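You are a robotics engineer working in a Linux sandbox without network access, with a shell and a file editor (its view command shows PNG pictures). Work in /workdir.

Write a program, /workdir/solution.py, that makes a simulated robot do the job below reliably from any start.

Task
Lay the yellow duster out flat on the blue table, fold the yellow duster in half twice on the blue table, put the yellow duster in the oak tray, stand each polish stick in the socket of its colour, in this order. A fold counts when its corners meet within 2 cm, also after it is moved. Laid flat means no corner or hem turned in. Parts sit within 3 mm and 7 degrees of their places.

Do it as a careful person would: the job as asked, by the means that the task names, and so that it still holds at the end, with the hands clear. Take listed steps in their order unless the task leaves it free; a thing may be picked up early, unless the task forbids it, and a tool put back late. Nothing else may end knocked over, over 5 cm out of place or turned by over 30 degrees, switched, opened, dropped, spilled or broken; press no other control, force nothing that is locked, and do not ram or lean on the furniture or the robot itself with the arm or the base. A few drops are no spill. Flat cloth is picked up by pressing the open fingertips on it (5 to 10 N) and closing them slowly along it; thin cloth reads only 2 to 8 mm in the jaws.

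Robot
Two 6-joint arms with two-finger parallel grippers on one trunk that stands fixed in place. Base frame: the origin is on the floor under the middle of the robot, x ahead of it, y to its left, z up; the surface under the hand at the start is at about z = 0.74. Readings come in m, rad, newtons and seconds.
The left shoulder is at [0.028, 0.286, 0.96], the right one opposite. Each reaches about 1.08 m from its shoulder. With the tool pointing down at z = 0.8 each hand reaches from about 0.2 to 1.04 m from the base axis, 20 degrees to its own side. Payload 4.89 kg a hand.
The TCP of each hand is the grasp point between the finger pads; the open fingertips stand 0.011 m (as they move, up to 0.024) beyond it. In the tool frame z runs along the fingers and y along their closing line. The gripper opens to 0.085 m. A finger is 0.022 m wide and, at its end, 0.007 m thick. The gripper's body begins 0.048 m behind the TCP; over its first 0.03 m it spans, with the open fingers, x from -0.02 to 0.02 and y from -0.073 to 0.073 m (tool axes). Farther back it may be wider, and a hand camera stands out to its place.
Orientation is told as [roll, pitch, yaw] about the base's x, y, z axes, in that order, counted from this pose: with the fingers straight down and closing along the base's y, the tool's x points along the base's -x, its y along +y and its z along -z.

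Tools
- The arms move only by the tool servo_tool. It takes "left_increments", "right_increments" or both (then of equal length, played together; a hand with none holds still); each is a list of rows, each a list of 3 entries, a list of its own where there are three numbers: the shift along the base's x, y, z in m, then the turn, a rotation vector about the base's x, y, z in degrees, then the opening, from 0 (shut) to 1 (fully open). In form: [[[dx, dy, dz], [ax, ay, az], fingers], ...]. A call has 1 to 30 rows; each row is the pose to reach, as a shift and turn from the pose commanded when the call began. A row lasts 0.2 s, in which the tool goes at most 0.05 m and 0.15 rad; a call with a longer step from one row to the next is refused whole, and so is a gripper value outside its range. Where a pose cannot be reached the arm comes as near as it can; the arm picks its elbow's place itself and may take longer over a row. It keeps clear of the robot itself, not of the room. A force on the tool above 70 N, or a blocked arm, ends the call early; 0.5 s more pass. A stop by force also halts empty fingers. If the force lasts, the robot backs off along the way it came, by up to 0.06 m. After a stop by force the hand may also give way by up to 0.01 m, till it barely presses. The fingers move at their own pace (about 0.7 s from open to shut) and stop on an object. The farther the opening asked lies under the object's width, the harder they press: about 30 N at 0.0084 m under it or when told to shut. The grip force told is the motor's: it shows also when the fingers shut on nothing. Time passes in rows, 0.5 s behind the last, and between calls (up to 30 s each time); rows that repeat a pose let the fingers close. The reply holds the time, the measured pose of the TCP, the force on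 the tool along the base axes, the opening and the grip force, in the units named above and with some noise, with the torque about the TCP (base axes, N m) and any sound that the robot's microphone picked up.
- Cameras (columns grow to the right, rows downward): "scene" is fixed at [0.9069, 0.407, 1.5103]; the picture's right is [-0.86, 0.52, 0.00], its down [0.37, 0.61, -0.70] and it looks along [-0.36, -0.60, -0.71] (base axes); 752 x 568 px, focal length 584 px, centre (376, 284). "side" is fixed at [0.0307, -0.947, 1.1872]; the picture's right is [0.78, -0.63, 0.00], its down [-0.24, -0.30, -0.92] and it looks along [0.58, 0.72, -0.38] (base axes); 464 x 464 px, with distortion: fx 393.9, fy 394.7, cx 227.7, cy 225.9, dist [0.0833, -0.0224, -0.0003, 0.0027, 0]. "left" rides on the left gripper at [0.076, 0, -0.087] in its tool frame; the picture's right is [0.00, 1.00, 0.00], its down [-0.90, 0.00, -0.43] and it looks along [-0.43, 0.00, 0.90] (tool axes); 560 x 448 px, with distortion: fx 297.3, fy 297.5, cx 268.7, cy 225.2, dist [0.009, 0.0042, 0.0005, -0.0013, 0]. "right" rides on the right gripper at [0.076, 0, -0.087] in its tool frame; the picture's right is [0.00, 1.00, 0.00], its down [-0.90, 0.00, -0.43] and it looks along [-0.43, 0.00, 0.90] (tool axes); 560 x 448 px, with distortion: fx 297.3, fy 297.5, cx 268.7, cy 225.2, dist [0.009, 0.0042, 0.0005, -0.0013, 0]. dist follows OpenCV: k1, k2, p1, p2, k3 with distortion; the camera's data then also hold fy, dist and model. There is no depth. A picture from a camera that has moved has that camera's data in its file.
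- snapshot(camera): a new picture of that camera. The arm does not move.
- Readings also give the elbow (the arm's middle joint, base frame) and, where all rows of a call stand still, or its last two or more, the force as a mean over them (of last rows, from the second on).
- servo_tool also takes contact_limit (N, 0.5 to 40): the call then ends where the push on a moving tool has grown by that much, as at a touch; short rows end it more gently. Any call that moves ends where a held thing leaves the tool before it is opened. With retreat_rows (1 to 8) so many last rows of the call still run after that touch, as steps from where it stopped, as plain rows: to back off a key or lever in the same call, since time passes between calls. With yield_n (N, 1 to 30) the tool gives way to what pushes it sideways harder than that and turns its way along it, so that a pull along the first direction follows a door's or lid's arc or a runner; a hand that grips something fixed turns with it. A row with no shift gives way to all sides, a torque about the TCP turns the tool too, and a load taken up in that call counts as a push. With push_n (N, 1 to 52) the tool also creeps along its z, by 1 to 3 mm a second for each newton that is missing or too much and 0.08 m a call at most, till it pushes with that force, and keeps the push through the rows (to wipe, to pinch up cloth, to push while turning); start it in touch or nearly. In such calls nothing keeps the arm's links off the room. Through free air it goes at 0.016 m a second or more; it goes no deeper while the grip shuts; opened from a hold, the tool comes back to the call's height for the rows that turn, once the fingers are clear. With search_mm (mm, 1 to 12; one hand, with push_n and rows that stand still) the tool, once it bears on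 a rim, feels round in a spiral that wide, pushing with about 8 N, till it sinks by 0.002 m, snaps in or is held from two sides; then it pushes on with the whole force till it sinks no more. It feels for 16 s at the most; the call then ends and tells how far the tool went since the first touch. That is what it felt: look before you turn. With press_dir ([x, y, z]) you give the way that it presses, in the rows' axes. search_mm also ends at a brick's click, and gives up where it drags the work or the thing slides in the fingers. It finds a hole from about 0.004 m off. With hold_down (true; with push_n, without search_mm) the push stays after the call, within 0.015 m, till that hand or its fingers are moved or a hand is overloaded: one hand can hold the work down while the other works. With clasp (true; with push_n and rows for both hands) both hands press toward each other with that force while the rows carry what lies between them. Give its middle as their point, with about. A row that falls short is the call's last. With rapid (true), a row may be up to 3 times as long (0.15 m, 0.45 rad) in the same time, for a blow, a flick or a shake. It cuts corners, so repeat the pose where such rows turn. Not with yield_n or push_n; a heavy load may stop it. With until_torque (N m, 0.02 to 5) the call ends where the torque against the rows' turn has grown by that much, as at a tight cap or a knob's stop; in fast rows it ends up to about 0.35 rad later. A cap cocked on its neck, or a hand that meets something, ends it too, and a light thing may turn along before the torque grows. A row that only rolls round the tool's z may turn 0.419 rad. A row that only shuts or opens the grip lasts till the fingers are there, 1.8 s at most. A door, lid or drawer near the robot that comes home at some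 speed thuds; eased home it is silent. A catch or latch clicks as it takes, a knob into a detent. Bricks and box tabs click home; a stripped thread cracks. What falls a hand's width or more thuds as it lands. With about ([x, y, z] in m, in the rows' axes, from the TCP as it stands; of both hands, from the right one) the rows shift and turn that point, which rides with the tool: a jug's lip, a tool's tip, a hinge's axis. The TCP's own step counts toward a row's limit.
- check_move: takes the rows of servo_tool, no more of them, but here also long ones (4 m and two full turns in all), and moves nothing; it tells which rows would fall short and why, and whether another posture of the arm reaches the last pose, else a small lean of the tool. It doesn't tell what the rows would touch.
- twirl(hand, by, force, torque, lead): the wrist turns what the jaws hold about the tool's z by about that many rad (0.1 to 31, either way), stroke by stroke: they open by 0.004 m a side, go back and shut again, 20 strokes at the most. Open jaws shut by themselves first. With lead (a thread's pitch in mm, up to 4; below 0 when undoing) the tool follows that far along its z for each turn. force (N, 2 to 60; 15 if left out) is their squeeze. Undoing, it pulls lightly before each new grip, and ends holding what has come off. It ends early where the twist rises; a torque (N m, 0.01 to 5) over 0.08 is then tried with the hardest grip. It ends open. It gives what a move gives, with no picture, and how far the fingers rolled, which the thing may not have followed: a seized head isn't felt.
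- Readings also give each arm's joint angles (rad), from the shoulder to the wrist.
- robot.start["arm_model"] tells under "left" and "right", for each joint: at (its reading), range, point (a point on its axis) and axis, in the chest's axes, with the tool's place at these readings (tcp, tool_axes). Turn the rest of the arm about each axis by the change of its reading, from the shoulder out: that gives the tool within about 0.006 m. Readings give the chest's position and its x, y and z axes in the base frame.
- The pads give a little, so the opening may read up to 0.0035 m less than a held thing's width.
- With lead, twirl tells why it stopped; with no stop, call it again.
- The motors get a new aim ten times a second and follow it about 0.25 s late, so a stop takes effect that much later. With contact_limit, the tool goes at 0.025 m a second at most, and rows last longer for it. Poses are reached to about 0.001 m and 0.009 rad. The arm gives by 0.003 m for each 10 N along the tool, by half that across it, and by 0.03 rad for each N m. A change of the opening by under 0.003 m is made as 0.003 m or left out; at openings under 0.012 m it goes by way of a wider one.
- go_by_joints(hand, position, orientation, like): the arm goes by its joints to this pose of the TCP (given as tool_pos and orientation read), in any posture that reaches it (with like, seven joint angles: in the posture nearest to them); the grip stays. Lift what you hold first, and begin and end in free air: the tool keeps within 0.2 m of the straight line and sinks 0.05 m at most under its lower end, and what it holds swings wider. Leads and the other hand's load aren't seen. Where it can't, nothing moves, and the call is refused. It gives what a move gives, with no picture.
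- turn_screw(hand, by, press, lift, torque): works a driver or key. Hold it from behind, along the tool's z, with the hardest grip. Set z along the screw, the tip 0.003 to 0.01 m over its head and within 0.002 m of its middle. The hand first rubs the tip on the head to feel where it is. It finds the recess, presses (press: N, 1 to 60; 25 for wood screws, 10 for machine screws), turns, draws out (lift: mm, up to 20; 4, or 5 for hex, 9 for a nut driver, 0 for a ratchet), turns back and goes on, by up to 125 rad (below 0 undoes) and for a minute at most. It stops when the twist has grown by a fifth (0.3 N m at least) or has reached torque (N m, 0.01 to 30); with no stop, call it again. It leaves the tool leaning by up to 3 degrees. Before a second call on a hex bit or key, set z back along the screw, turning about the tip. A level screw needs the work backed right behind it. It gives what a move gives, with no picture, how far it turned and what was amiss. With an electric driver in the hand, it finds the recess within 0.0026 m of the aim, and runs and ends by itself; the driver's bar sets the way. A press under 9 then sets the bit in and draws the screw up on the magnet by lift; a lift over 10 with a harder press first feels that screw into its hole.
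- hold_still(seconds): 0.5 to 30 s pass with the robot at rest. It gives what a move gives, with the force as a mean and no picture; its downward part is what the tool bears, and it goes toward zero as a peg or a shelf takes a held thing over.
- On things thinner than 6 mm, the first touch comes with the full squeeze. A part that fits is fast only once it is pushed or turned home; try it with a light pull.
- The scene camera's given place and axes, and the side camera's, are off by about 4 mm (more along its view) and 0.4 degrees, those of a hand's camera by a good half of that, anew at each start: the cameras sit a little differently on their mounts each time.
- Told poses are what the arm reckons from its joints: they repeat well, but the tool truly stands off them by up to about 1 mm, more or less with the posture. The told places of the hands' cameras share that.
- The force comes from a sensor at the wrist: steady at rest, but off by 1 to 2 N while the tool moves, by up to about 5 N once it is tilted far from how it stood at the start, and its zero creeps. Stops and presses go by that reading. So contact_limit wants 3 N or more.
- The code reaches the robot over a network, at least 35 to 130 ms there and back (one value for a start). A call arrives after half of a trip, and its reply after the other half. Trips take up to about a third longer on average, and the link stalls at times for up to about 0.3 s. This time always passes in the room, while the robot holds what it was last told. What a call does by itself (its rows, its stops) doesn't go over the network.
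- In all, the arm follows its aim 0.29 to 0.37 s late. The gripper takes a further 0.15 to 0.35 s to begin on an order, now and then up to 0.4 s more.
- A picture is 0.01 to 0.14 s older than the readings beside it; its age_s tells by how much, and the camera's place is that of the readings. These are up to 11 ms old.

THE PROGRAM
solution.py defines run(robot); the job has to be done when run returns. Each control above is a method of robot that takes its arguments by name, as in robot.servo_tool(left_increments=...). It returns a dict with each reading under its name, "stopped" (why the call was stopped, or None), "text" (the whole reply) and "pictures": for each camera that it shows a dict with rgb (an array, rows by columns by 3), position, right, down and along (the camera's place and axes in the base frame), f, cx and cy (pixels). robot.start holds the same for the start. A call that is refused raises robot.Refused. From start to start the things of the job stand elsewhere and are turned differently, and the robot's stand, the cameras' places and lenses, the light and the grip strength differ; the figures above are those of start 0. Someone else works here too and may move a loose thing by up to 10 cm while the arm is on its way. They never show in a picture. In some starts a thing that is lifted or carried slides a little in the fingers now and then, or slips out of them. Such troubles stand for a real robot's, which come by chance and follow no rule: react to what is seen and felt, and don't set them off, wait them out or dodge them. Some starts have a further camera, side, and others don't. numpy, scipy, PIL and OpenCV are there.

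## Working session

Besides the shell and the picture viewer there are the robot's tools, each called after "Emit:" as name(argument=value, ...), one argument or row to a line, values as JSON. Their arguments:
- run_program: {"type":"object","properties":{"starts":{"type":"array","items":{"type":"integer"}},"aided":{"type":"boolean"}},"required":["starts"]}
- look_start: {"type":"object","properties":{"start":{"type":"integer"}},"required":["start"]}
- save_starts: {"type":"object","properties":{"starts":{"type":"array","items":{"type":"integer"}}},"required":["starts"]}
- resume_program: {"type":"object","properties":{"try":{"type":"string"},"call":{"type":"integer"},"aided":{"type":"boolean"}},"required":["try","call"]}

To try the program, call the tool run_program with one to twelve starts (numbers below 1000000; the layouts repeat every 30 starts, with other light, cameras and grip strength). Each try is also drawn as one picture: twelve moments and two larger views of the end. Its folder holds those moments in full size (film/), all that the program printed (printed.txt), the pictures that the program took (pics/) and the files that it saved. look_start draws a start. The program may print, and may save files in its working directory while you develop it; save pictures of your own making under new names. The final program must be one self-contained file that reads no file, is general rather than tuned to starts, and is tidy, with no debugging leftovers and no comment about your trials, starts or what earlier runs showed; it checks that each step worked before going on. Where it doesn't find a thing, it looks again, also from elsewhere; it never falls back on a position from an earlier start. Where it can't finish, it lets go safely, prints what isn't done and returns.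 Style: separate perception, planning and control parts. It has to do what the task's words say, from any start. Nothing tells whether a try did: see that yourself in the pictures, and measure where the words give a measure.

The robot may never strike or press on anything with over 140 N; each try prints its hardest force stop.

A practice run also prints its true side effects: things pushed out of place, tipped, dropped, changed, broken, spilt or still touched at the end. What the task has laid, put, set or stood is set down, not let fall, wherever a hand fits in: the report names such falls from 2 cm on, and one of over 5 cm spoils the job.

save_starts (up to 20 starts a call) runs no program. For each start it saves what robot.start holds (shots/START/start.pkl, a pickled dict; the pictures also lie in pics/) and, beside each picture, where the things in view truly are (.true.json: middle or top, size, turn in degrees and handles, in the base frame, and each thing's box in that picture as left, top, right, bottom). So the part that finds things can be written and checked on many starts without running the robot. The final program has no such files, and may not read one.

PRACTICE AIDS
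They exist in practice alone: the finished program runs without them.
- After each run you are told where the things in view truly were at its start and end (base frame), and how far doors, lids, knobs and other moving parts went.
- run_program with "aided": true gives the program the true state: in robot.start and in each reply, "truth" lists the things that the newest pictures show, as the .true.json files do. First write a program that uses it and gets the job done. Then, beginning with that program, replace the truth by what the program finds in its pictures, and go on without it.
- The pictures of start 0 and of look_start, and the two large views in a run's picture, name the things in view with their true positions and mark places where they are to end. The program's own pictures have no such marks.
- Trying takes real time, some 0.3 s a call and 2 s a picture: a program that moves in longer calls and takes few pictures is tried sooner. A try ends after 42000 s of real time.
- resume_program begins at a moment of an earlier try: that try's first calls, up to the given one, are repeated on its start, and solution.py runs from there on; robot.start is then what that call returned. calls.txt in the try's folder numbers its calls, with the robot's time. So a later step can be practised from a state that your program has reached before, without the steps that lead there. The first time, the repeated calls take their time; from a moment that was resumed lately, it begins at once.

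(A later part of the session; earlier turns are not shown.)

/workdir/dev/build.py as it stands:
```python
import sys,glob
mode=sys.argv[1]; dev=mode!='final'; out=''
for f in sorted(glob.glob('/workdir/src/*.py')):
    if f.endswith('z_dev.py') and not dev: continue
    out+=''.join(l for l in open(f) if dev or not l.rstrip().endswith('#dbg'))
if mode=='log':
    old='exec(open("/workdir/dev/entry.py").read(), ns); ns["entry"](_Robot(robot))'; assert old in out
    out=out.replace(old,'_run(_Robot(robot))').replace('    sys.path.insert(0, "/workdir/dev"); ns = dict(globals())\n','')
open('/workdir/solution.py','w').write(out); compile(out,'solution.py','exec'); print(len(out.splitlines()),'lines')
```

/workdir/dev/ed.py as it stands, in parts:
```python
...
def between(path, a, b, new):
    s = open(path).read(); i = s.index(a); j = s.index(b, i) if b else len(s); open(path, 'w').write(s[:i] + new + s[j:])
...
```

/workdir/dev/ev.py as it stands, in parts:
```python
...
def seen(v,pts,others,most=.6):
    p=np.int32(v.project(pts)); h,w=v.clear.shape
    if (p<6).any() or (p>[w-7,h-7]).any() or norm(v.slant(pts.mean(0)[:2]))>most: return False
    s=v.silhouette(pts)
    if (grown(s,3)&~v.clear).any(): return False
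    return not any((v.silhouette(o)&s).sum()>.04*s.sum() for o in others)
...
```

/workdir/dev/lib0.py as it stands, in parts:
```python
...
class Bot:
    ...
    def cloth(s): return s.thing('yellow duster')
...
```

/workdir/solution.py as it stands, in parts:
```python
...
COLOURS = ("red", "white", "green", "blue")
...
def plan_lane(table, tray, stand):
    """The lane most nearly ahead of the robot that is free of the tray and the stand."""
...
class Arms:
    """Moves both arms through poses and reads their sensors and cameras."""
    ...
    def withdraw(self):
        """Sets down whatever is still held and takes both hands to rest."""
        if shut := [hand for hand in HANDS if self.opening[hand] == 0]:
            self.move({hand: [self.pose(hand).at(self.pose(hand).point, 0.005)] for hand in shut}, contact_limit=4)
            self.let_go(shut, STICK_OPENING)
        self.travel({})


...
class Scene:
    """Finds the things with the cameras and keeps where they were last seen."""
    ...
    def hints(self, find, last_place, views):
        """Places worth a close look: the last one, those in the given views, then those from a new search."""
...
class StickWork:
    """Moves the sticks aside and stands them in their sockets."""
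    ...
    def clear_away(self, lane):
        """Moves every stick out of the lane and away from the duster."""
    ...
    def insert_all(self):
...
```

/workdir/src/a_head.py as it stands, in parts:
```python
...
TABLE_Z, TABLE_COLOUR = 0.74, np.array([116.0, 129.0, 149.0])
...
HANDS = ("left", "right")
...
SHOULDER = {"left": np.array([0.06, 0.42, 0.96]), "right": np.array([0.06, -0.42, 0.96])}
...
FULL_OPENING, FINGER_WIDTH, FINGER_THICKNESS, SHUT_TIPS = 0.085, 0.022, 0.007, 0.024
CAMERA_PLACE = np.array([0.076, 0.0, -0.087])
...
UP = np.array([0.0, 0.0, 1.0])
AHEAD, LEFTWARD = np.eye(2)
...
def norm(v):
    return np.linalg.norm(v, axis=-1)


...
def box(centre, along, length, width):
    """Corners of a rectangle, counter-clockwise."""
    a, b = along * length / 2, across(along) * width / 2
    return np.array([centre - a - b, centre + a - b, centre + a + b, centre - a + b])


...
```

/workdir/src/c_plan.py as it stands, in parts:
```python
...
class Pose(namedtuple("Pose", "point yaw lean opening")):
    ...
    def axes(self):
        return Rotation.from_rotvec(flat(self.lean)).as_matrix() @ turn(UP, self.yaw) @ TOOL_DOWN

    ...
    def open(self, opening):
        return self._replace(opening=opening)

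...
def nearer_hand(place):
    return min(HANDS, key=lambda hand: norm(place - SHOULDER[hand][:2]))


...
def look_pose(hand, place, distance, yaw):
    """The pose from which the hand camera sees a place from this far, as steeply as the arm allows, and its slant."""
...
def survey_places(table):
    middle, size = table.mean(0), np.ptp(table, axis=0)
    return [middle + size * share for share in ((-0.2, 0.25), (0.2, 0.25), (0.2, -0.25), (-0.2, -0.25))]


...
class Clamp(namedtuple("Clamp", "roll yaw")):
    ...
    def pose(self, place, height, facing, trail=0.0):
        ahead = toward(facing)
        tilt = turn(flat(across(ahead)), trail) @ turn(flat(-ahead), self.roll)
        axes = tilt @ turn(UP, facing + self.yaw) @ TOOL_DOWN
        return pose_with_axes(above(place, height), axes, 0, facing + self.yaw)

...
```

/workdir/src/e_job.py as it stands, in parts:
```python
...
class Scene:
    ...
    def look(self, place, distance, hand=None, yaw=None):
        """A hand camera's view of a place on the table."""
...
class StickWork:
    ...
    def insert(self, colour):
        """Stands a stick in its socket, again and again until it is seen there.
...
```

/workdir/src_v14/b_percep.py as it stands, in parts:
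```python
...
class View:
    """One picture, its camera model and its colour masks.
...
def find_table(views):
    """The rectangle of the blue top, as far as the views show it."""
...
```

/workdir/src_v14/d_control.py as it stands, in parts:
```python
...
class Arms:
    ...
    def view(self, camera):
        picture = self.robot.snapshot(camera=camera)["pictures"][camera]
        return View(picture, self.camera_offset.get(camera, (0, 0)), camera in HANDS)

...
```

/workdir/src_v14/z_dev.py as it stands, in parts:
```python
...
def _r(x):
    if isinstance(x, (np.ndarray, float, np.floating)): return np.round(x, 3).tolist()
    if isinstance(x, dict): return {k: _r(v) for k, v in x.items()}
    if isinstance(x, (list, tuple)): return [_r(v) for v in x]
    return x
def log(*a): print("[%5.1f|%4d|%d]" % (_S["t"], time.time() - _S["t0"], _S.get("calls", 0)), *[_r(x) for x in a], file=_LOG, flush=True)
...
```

View /workdir/v/b.jpg

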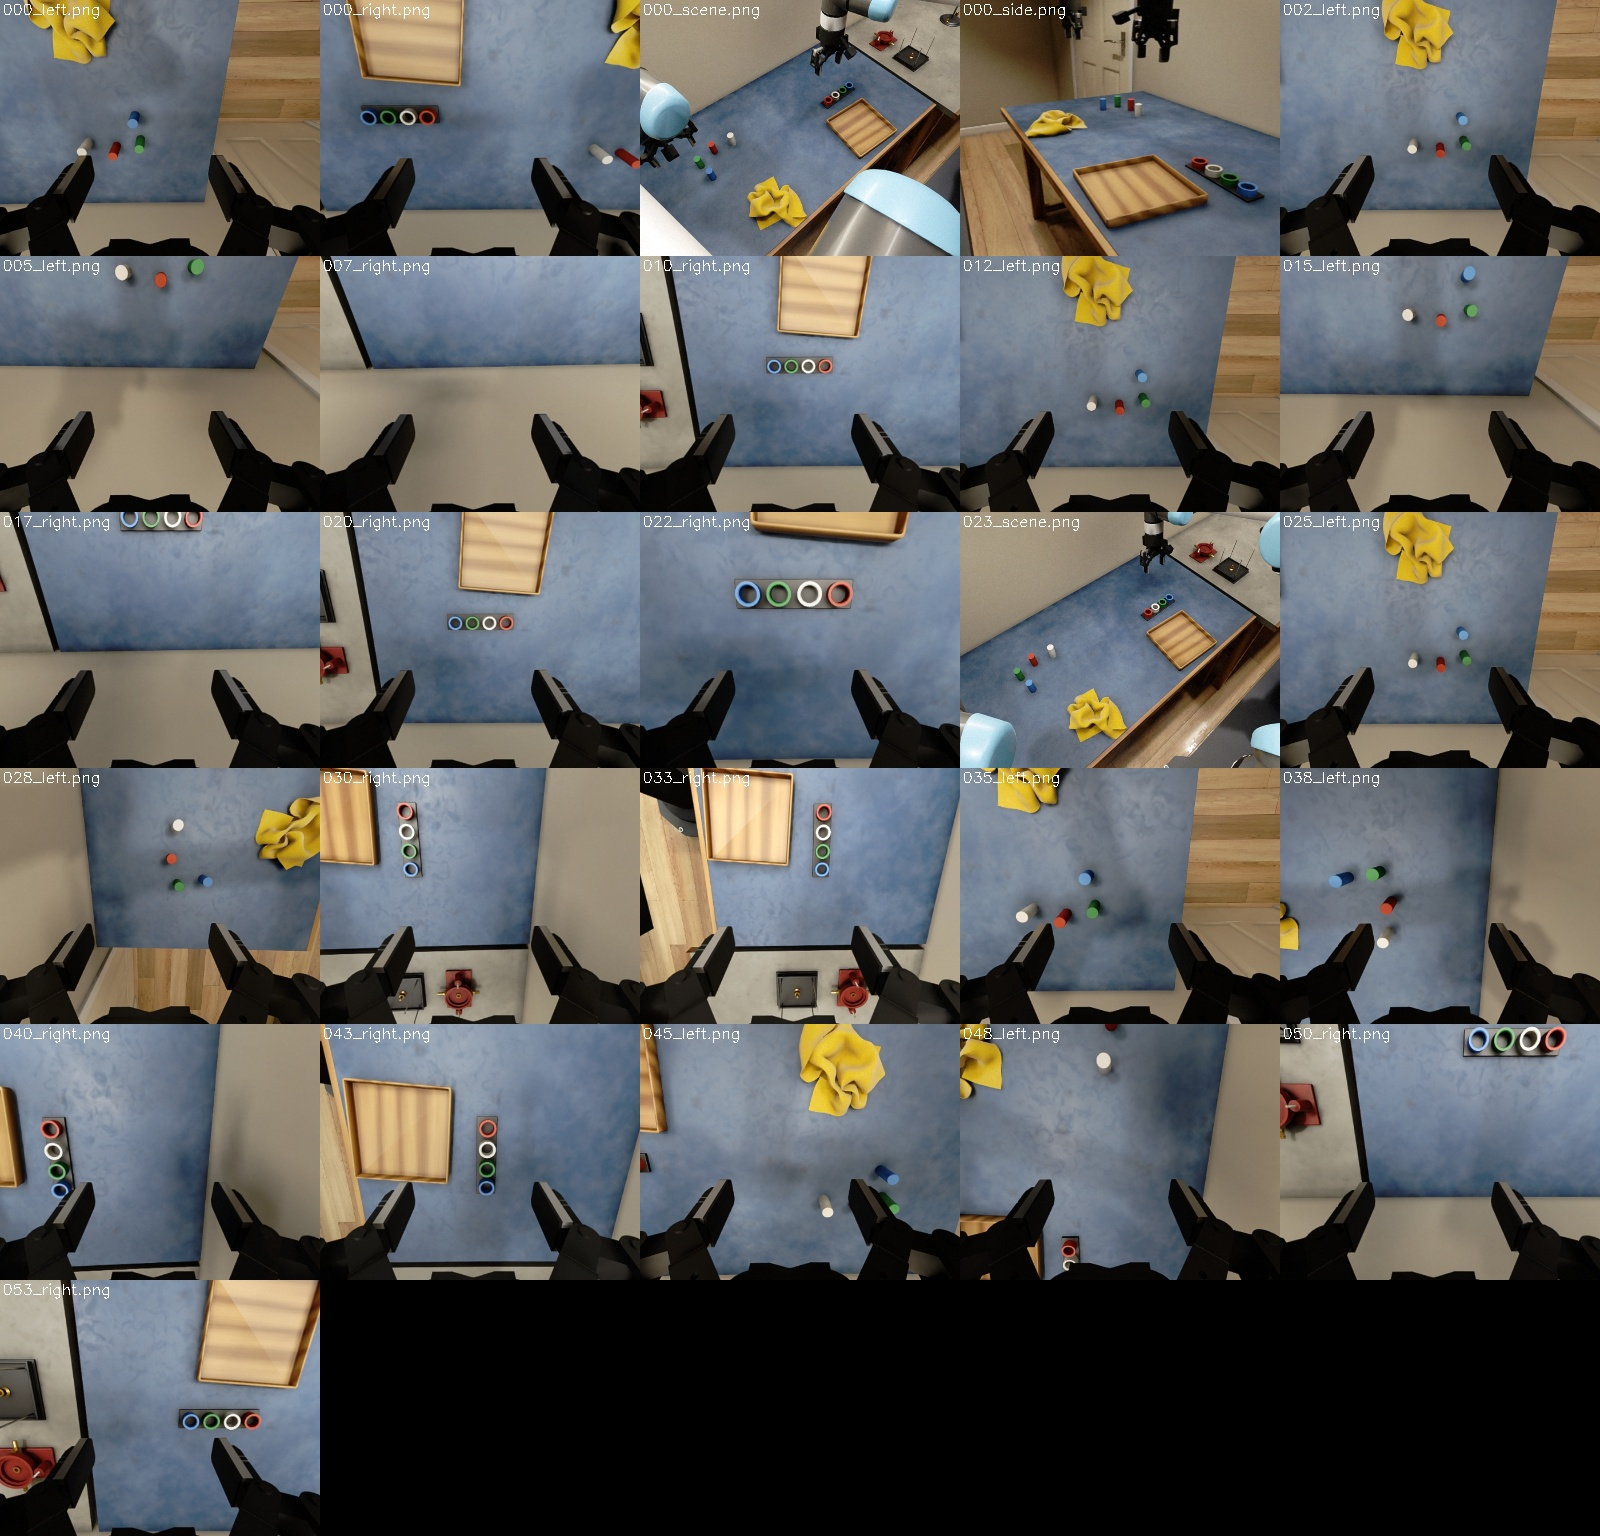

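```bash
cd /workdir; grep -n "def balanced" -A22 src/b_percep.py; grep -n "def find_table" -B12 -A32 src/b_percep.py; grep -n "def survey_places" -A10 src/c_plan.py; grep -n "def look_pose" -A16 src/c_plan.py; grep -n "def find_tray" -A26 src/b_percep.py
cat > dev/t54.py <<'E'
import sys,glob,json,cv2,numpy as np
exec(''.join(l for f in ('a_head','b_percep','c_plan') for l in open('/workdir/src/%s.py'%f)))
def load(f):
    p=json.load(open(f[:-3]+'json')); p['rgb']=cv2.imread(f)[...,::-1].copy(); return View(p,fingers=f.endswith('t.png'))
if __name__=='__main__':
    d=sys.argv[1]; V={f.split('/')[-1][:-4]:load(f) for f in sorted(glob.glob(d+'/pics/0[012]*.png')) if 'side' not in f}
    r=lambda t: None if t is None else np.round(t,3).tolist()
    for k in list(V)[:3]: print(k,r(find_table([V[k]])))
    print('first',r(find_table(list(V.values())[:3])))
    H=[v for k,v in V.items() if 'scene' not in k]
    print(r(find_table(H[:6]))); print(r(find_table(H[:10])))
E
python3 dev/t54.py runs/101_start525; ls runs/101_start514 runs/101_start524
```

```text
74:def balanced(rgb):
75-    """The picture with most of its colour cast and exposure taken out; not all, since sheen pales the table too.
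76-
77-    Whatever the cast, the table is the coolest wide area; wood and cloth are far warmer.
78-    """
79-    pixels = rgb[::3, ::3].reshape(-1, 3)
80-    coolness = np.log(pixels) @ (-1, -1, 2)
81-    possible = (pixels.max(1) > 45) & (coolness > -0.55)
82-    if possible.mean() < 0.05:
83-        return rgb
84-    table = possible & (abs(coolness - np.percentile(coolness[possible], 75)) < 0.25)
85-    return rgb * np.float32(TABLE_COLOUR / np.median(pixels[table], 0)) ** 0.75
86-
87-
88-def blueness(rgb):
89-    """How much bluer than the table round it each pixel is: by difference if it is light, by ratio if it is dark."""
90-    table, usual = table_in(rgb)
91-    small = cv2.resize(np.where(table[..., None], rgb, np.float32(usual)), None, fx=0.25, fy=0.25,
92-                       interpolation=cv2.INTER_AREA)
93-    nearby = cv2.resize(cv2.medianBlur(np.uint8(np.clip(small, 1, 255)), 41), table.shape[::-1])
94-    by_difference, by_ratio = (rgb - nearby) @ (-2, 1.3, 0.9), 55 * np.log(rgb / nearby) @ (-2, 1.3, 1.2)
95-    return np.where((rgb[..., 2:] > (1.15, 0.92) * rgb[..., :2]).all(-1), np.maximum(by_difference, by_ratio), -100)
96-
175-    shifts = [view.axes[:2, :2] + np.outer(view.axes[:2, 2], view.slant(place)) for view, place in zip(views, places)]
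176-    return np.linalg.solve((shifts[0] - shifts[1]).T, places[1] - places[0])
177-
178-
179-def parallax_height(views, places):
180-    """How high a point is that two views put at these places on the table."""
181-    spread = views[1].slant(places[1]) - views[0].slant(places[0])
182-    return (places[1] - places[0]) @ spread / (spread @ spread)
183-
184-
185-# Table, tray, stand and sticks
186-
187:def find_table(views):
188-    """The rectangle of the blue top, as far as the views show it."""
189-    grid = Grid((0.8, 0.0), 1.2, 0.005)
190-    borders = grid.borders(np.any([opened(view.from_above(view.masks["table"], grid), 5) for view in views], 0))
191-    if not borders or area_of(borders[0]) < 0.05:
192-        return None
193-    top, limits = grid.fill(borders[0]), []
194-    for lines in (top.T, top):
195-        lines = lines[lines.sum(1) > 20]
196-        limits.append((np.percentile(lines.argmax(1), 15), len(top) - 1 - np.percentile(lines[:, ::-1].argmax(1), 15)))
197-    low, high = np.array(limits).T * grid.step + grid.start
198-    return box((low + high) / 2, AHEAD, *(high - low))
199-
200-
201-def find_tray(view, table):
202-    """The wooden square on the table, or None if the view does not show all of it."""
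203-    grid = Grid(table.mean(0), 0.7, 0.002)
204-    warm, pale, yellow = (view.from_above(view.masks[name], grid, TRAY_HEIGHT) & grid.fill(table)
205-                          for name in ("warm", "white", "yellow"))
206-    for wood in (warm, warm | opened(pale, 4)):         # in strong light parts of it are nearly white
207-        for patch in filter(lambda border: area_of(border) > 0.04, grid.borders(closed(wood, 1))):
208-            for border in grid.borders(opened(grid.fill(patch), 18)):
209-                centre, size, angle = cv2.minAreaRect(np.float32(border))
210-                square = max(abs(np.array(size) - TRAY_SIDE)) < 0.018 and area_of(border) > 0.88 * size[0] * size[1]
211-                if square and yellow[grid.fill(border)].mean() < 0.7:
212-                    return Tray(np.array(centre, float), toward(wrap(np.radians(angle), np.pi / 2)))
213-    return None
214-
215-
216-RIM = np.array([toward(angle) for angle in np.arange(20) * np.pi / 10])
217-
218-
219-def upright_cylinder(place, radius, low, high):
157:def survey_places(table):
158-    middle, size = table.mean(0), np.ptp(table, axis=0)
159-    return [middle + size * share for share in ((-0.2, 0.25), (0.2, 0.25), (0.2, -0.25), (-0.2, -0.25))]
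160-
161-
162-# The duster
163-
164-PINCH_OPENING, DEEP_OPENING, CREASE_OPENING, DRAG_OPENING = 0.046, 0.056, 0.036, 0.03
165-PINCH_PUSH, DEEP_PUSH, CREASE_PUSH = 7, 10, 5       # take the top layer, both layers of the strip, the second crease
166-HANG_HEIGHT, OVERHANG = 0.4, 0.06
167-
132:def look_pose(hand, place, distance, yaw):
133-    """The pose from which the hand camera sees a place from this far, as steeply as the arm allows, and its slant."""
134-    outward = across(unit(SHOULDER[hand][:2] - place))
135-    for slant in np.arange(0, 1.0, 0.04):
136-        pose = Pose(np.zeros(3), yaw, across(toward(yaw)) * -np.arcsin(CLEAR_SIGHT[0]) + outward * slant, FULL_OPENING)
137-        camera = above(place, 0) - distance * pose.axes @ CLEAR_SIGHT
138-        pose = pose._replace(point=camera - pose.axes @ (CAMERA_PLACE - SHUT_TIPS * UP))
139-        if reach_to_spare(hand, pose) > 0:
140-            break
141-    return pose, slant
142-
143-
144-def best_look_pose(hand, place, distance, yaw_now):
145-    options = [look_pose(hand, place, distance, yaw) for yaw in (0, -np.pi / 2, np.pi / 2)]
146-    return min(options, key=lambda option: option[1] + 0.06 * abs(option[0].yaw - yaw_now))[0]
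147-
148-
201:def find_tray(view, table):
202-    """The wooden square on the table, or None if the view does not show all of it."""
203-    grid = Grid(table.mean(0), 0.7, 0.002)
204-    warm, pale, yellow = (view.from_above(view.masks[name], grid, TRAY_HEIGHT) & grid.fill(table)
205-                          for name in ("warm", "white", "yellow"))
206-    for wood in (warm, warm | opened(pale, 4)):         # in strong light parts of it are nearly white
207-        for patch in filter(lambda border: area_of(border) > 0.04, grid.borders(closed(wood, 1))):
208-            for border in grid.borders(opened(grid.fill(patch), 18)):
209-                centre, size, angle = cv2.minAreaRect(np.float32(border))
210-                square = max(abs(np.array(size) - TRAY_SIDE)) < 0.018 and area_of(border) > 0.88 * size[0] * size[1]
211-                if square and yellow[grid.fill(border)].mean() < 0.7:
212-                    return Tray(np.array(centre, float), toward(wrap(np.radians(angle), np.pi / 2)))
213-    return None
214-
215-
216-RIM = np.array([toward(angle) for angle in np.arange(20) * np.pi / 10])
217-
218-
219-def upright_cylinder(place, radius, low, high):
220-    return np.array([above(place + radius * spoke, height) for height in (low, high) for spoke in RIM])
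221-
222-
223-def standing_stick(place, floor=0.0):
224-    return upright_cylinder(place, STICK_RADIUS, floor, floor + STICK_LENGTH)
225-
226-
227-def socket_ring(place, margin=0.0):
000_left [[0.46, 0.01], [1.045, 0.01], [1.045, 0.6], [0.46, 0.6]]
000_right [[0.452, -0.505], [1.045, -0.505], [1.045, 0.32], [0.452, 0.32]]
000_scene [[0.355, -0.62], [1.218, -0.62], [1.218, 0.575], [0.355, 0.575]]
first [[0.355, -0.62], [1.211, -0.62], [1.211, 0.6], [0.355, 0.6]]
[[0.42, -0.62], [1.05, -0.62], [1.05, 0.6], [0.42, 0.6]]
[[0.415, -0.62], [1.05, -0.62], [1.05, 0.6], [0.415, 0.6]]
runs/101_start514:
pics
printed.txt
solution.py

runs/101_start524:
pics
printed.txt
solution.py
```

```bash
cd /workdir; sed -n 1,72p src/b_percep.py | grep -n "def \|class " ; grep -n "class View" -A62 src/b_percep.py | sed -n 1,66p
cat > dev/t55.py <<'E'
import sys; sys.path.insert(0,'dev')
from t54 import *
out=[]
for d in [d for r in sys.argv[1:] for d in sorted(glob.glob('runs/%s_start*'%r))]:
    fs=sorted((f for f in glob.glob(d+'/pics/*t.png')),key=lambda f:int(f.split('/')[-1].split('_')[0]))[:6]
    if len(fs)<6: continue
    n=int(d.split('start')[1])%30
    T={t['name']:t for f in glob.glob('shots/%d/pics/*.true.json'%n) for t in json.load(open(f))['things']}
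    true=box(np.array(T['blue table']['top'][:2]),AHEAD,.68,1.21)
    t=find_table([load(f) for f in fs]); out.append('%s:%s'%(d.split('start')[1],np.int32((t-true)[[0,2]].ravel()*1e3).tolist()))
print(' '.join(out))
E
python3 dev/t55.py 094 095 100
```

```text
14:class Tray(namedtuple("Tray", "place along")):
15:    def border(self, margin=0.0):
19:class Stand(namedtuple("Stand", "place along sockets")):
20:    def border(self, margin=0.0):
23:    def moved_to(self, colour, place):
29:class Grid:
32:    def __init__(self, centre, half, step):
37:    def fill(self, polygon):
42:    def borders(self, mask):
47:def pixel_borders(mask):
51:def disc(radius):
55:def opened(mask, radius):
59:def closed(mask, radius):
63:def grown(mask, radius):
67:def table_in(rgb):
112:class View:
113-    """One picture, its camera model and its colour masks.
114-
115-    offset corrects the camera's told place along the picture's right and down;
116-    fingers says that it is a hand camera, whose lower corners show the gripper.
117-    """
118-
119-    def __init__(self, picture, offset=(0.0, 0.0), fingers=False):
120-        u, _, vt = np.linalg.svd(np.array([picture["right"], picture["down"], picture["along"]], float))
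121-        self.axes = u @ vt
122-        self.origin = np.array(picture["position"], float) + np.array(offset) @ self.axes[:2]
123-        f, cx, cy = picture["f"], picture["cx"], picture["cy"]
124-        self.matrix = np.array([[f, 0, cx], [0, picture.get("fy", f), cy], [0, 0, 1]], float)
125-        self.distortion = np.array(picture.get("dist", np.zeros(5)), float)
126-        rows, columns = np.indices(picture["rgb"].shape[:2])
127-        gripper = ((rows > cy + 0.11 * f) & (abs(columns - cx) > 0.27 * f)) | (rows > cy + 0.6 * f)
128-        self.clear = np.pad(~(gripper & fingers)[2:-2, 2:-2], 2)
129-        seen = cv2.GaussianBlur(np.float32(picture["rgb"]), (0, 0), 0.8) + 4
130-        rgb = balanced(seen)
131-        self.shade = np.log(np.float32(picture["rgb"][..., :2]).sum(-1) + 8)
132-        self.strength = {"white": 100 * np.log(rgb.min(-1) / TABLE_COLOUR[0]) + 20 * (seen.min(-1) > 250),
133-                         "blue": blueness(rgb)}
134-        masks = sort_colours(rgb, self.strength)
135-        self.masks = {colour: mask & self.clear for colour, mask in masks.items()}
136-
137-    def project(self, points):
138-        c = (np.asarray(points, float) - self.origin) @ self.axes.T
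139-        x, y = (c[..., i] / np.maximum(c[..., 2], 1e-3) for i in (0, 1))
140-        k1, k2, p1, p2, k3 = self.distortion
141-        rr = np.minimum(x * x + y * y, 2.5)
142-        gain = 1 + rr * (k1 + rr * (k2 + rr * k3))
143-        bent = np.stack([x * gain + 2 * p1 * x * y + p2 * (rr + 2 * x * x),
144-                         y * gain + 2 * p2 * x * y + p1 * (rr + 2 * y * y)], -1)
145-        return bent * np.diag(self.matrix)[:2] + self.matrix[:2, 2]
146-
147-    def place_of(self, pixel, height):
148-        """Where the pixel's ray is this high over the table."""
149-        x, y = cv2.undistortPoints(np.float64(pixel).reshape(1, 1, 2), self.matrix, self.distortion).ravel()
150-        ray = np.array([x, y, 1]) @ self.axes
151-        return (self.origin + ray * (TABLE_Z + height - self.origin[2]) / min(ray[2], -1e-3))[:2]
152-
153-    def slant(self, place):
154-        """How far the line of sight to a place runs sideways for each metre that it falls."""
155-        return (place - self.origin[:2]) / (self.origin[2] - TABLE_Z)
156-
157-    def on_grid(self, image, grid, height):
158-        """An image of this view laid onto the grid, for things at this height."""
159-        points = np.dstack([grid.places, np.full(grid.places.shape[:2], TABLE_Z + height)])
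160-        pixels = np.float32(np.clip(self.project(points), -10, 5000))
161-        return cv2.remap(np.float32(image), pixels[..., 0], pixels[..., 1], cv2.INTER_LINEAR)
162-
163-    def from_above(self, mask, grid, height=0.0):
164-        return self.on_grid(mask, grid, height) > 0.5
165-
166-    def silhouette(self, points):
167-        """The mask of the pixels that a convex body covers."""
168-        hull = cv2.convexHull(np.int32(np.clip(np.round(self.project(points)), -5000, 5000)))
169-        in_front = ((points - self.origin) @ self.axes[2]).min() > 0.03
170-        return cv2.fillConvexPoly(np.zeros(self.clear.shape, np.uint8), hull, int(in_front)) > 0
171-
172-
173-def camera_offset(views, places):
174-    """The error of a hand camera's place, from where two of its views put the same thing."""
462:[7, -4, 7, 5] 463:[12, -15, 12, 0] 464:[7, -5, 6, 5] 465:[7, -15, 12, 5] 466:[7, -5, 12, 10] 467:[32, 74, 7, 10] 468:[22, -9, 12, 10] 469:[22, 0, 7, 5] 470:[22, -10, 12, 10] 471:[17, -10, 7, 10] 472:[22, -5, 12, 0] 473:[7, -10, 7, 5] 471:[17, -10, 7, 10] 474:[22, 50, 12, 5] 475:[7, -10, 7, 10] 476:[7, -10, 7, 5] 477:[7, -10, 7, 5] 478:[7, -10, 7, 5] 479:[17, -10, 7, 5] 480:[17, -9, 2, 5] 482:[7, -9, 2, 5] 487:[22, -9, 12, 5] 489:[7, -9, 7, 10] 501:[27, 110, 7, 5] 502:[12, -9, 7, 5] 503:[17, -10, 2, 5] 504:[7, -10, 7, 10] 505:[12, -5, 7, 5] 506:[7, 100, 7, 0] 507:[22, -10, 7, 0] 508:[12, -4, 7, 5] 509:[7, -5, 7, 0] 510:[27, -5, 12, 5] 511:[22, -5, 7, 5] 512:[7, -9, 7, 5] 513:[32, -5, 2, 5]
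```

```bash
cd /workdir; cp -r src src_v15; python3 - <<'E'
import sys; sys.path.insert(0,'dev')
from ed import *
between(C,'def survey_places','\n\n# The duster','''def survey_places(table):
    """Places whose views together show the whole table and a good margin round it."""
    middle, size = table.mean(0), np.ptp(table, axis=0)
    shares = np.array([(-0.38, 0.3), (-0.1, 0.25), (0.2, 0.25)])
    return middle + size * np.vstack([shares, shares[::-1] * (1, -1)])
''')
between(J,'        first = {camera: View(picture, fingers=camera in HANDS)','            views = [self.look(place, 0.5, yaw=0)','''        seen = [self.arms.view(hand) for hand in HANDS]
        self.table = find_table(seen)
        if self.table is None:
            self.table = box(np.array([0.7, 0.0]), AHEAD, 0.7, 1.4)        # all that the arms reach
        for _ in range(5):
''')
E
grep -n "def survey" -A18 src/e_job.py; grep -n "def view" -A5 src/d_control.py; grep -n "def reach_to_spare" -A14 src/c_plan.py
cat > dev/t56.py <<'E'
# geometric replay of the survey from real start pictures
import sys; sys.path.insert(0,'dev')
from t54 import *
import copy,collections
cv2.setNumThreads(1)
CAM=np.array([[0,1,0],[-.9,0,-.43],[-.43,0,.9]]); CAM/=norm(CAM)[:,None]
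R=collections.Counter(); E=[]; X=[]
for d in [d for r in sys.argv[1:] for d in sorted(glob.glob('runs/%s_start*'%r))]:
    fs=sorted(glob.glob(d+'/pics/000_*t.png'))
    if len(fs)<2: continue
    n=int(d.split('start')[1])%30
    T={t['name']:t for f in glob.glob('shots/%d/pics/*.true.json'%n) for t in json.load(open(f))['things']}
    true=box(np.array(T['blue table']['top'][:2]),AHEAD,.68,1.21); seen=[load(f) for f in fs]; t=find_table(seen)
    if t is None: print(d,'none'); t=box(np.array([0.7, 0.0]), AHEAD, 0.7, 1.4)
    P=[]
    for k in range(5):
        for place in survey_places(t):
            h=nearer_hand(place); pose=look_pose(h,place,.5,0)[0]; v=copy.copy(seen[0]); P.append([pose.point[0]-true[2,0],norm((pose.point-SHOULDER[h])[:2])])
            v.axes=CAM@pose.axes.T; v.origin=pose.point+pose.axes@(CAMERA_PLACE-SHUT_TIPS*UP)
            r,c=np.indices(v.clear.shape); ray=np.dstack([(c-v.matrix[0,2])/v.matrix[0,0],(r-v.matrix[1,2])/v.matrix[1,1],r*0+1])@v.axes
            g=(v.origin+ray*((TABLE_Z-v.origin[2])/np.minimum(ray[...,2:],-1e-3)))[...,:2]
            v.masks={'table':((g>true[0])&(g<true[2])).all(-1)&v.clear}; seen.append(v)
        guess,t=t,find_table(seen)
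        if abs(t-guess).max()<.06: break
    R[k+1]+=1; E.append((t-true)[[0,2]].ravel()); P=np.array(P); X.append([P[:,0].max(),P[:,1].min()])
print(R,np.round(np.abs(E).max(0),3),'tool beyond far edge',np.max(X,0)[0].round(3),'nearest to arm base',np.min(X,0)[1].round(3))
E
timeout 570 python3 dev/t56.py 093 094 095 100 101
```

```text
24:    def survey(self):
25-        """Finds the table by looking over it, and again if it lies otherwise than thought; returns the last views."""
26-        seen = [self.arms.view(hand) for hand in HANDS]
27-        self.table = find_table(seen)
28-        if self.table is None:
29-            self.table = box(np.array([0.7, 0.0]), AHEAD, 0.7, 1.4)        # all that the arms reach
30-        for _ in range(5):
31-            views = [self.look(place, 0.5, yaw=0) for place in survey_places(self.table)]
32-            seen += views
33-            guess, self.table = self.table, find_table(seen)
34-            if self.table is None:
35-                raise Trouble("the blue table was not found")
36-            if abs(self.table - guess).max() < 0.06:
37-                break
38-        return views
39-
40-    def look(self, place, distance, hand=None, yaw=None):
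41-        """A hand camera's view of a place on the table."""
42-        hand = hand or nearer_hand(place)
34:    def view(self, camera):
35-        picture = self.robot.snapshot(camera=camera)["pictures"][camera]
36-        return View(picture, self.camera_offset.get(camera, (0, 0)), camera in HANDS)
37-
38-    def increments(self, rows):
39-        """The rows of poses as the robot takes them."""
67:def reach_to_spare(hand, pose):
68-    """By how much the arm reaches a pose, with its wrist in range and off the table; negative if it does not."""
69-    pan, wrist = shoulder_pan(hand, pose), wrist_joints(hand, pose)[0]
70-    span = norm(wrist - SHOULDER[hand])
71-    return min(UPPER_ARM + FOREARM - 0.02 - span, span - 0.16, wrist[2] - TABLE_Z - 0.13,
72-               0.95 - abs(pose.axes[:2, 2] @ across(toward(pan))), WRIST_RANGE - abs(pose.yaw - pan))
73-
74-
75-def arm_body(hand, pose):
76-    """Centres and radii of balls that cover the arm, the gripper and its camera."""
77-    first, second, third = wrist_joints(hand, pose)
78-    line, inward, link = first - SHOULDER[hand], second - first, unit(third - second)
79-    ahead = min((UPPER_ARM ** 2 - FOREARM ** 2 + line @ line) / (2 * norm(line)), UPPER_ARM)
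80-    elbow = (SHOULDER[hand] + unit(line) * ahead
81-             + unit(UP - unit(line) * unit(line)[2]) * np.sqrt(UPPER_ARM ** 2 - ahead ** 2))
Counter({2: 41, 3: 15, 1: 3, 4: 1}) [0.002 0.01  0.012 0.01 ] tool beyond far edge -0.151 nearest to arm base 0.388
```

```bash
cd /workdir; python3 dev/build.py final; cp solution.py solution_v16.py
cat > dev/entry.py <<'E'
def entry(robot):
    arms = Arms(robot); scene = Scene(arms); sticks = StickWork(arms, scene)
    log("FOUND", json.dumps(_r(dict(table=scene.table, tray=scene.tray.place, stand=scene.stand.place, cloth=scene.cloth.place, **{c: s.place for c, s in scene.sticks.items()}))))
    list(scene.hints(lambda view: None, None, [])); log("SWEPT")
    sticks.clear_away(plan_lane(scene.table, scene.tray, scene.stand)); sticks.insert_all(); arms.withdraw(); log("ALL IN")
E
cat > dev/t57.py <<'E'
import sys; sys.path.insert(0,'dev')
from t54 import *
for d in sorted(glob.glob('runs/%s_start*'%sys.argv[1])):
    n=int(d.split('start')[1])%30
    T={t['name']:t for f in glob.glob('shots/%d/pics/*.true.json'%n) for t in json.load(open(f))['things']}
    try: L=open(d+'/log.txt').read()
    except Exception: print(d,'no log'); continue
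    if 'FOUND' not in L: print(d,L[-300:]); continue
    l=[l for l in L.split('\n') if 'FOUND' in l][0]; F=json.loads(l.split('FOUND')[1]); true=box(np.array(T['blue table']['top'][:2]),AHEAD,.68,1.21)
    e=lambda k,name: int(norm(np.array(F[k])-T[name]['centre'][:2])*1e3) if name in T else -1
    print(d.split('start')[1],l[:7],np.int32((np.array(F['table'])-true)[[0,2]].ravel()*1e3),e('tray','oak tray'),e('stand','polish stick stand'),[e(c,c+' polish stick') for c in COLOURS],'search',L.count("search_mm"),'ok' if 'ALL IN' in L else L[-300:])
E
python3 dev/build.py dev
```

```text
2056 lines
2150 lines
```

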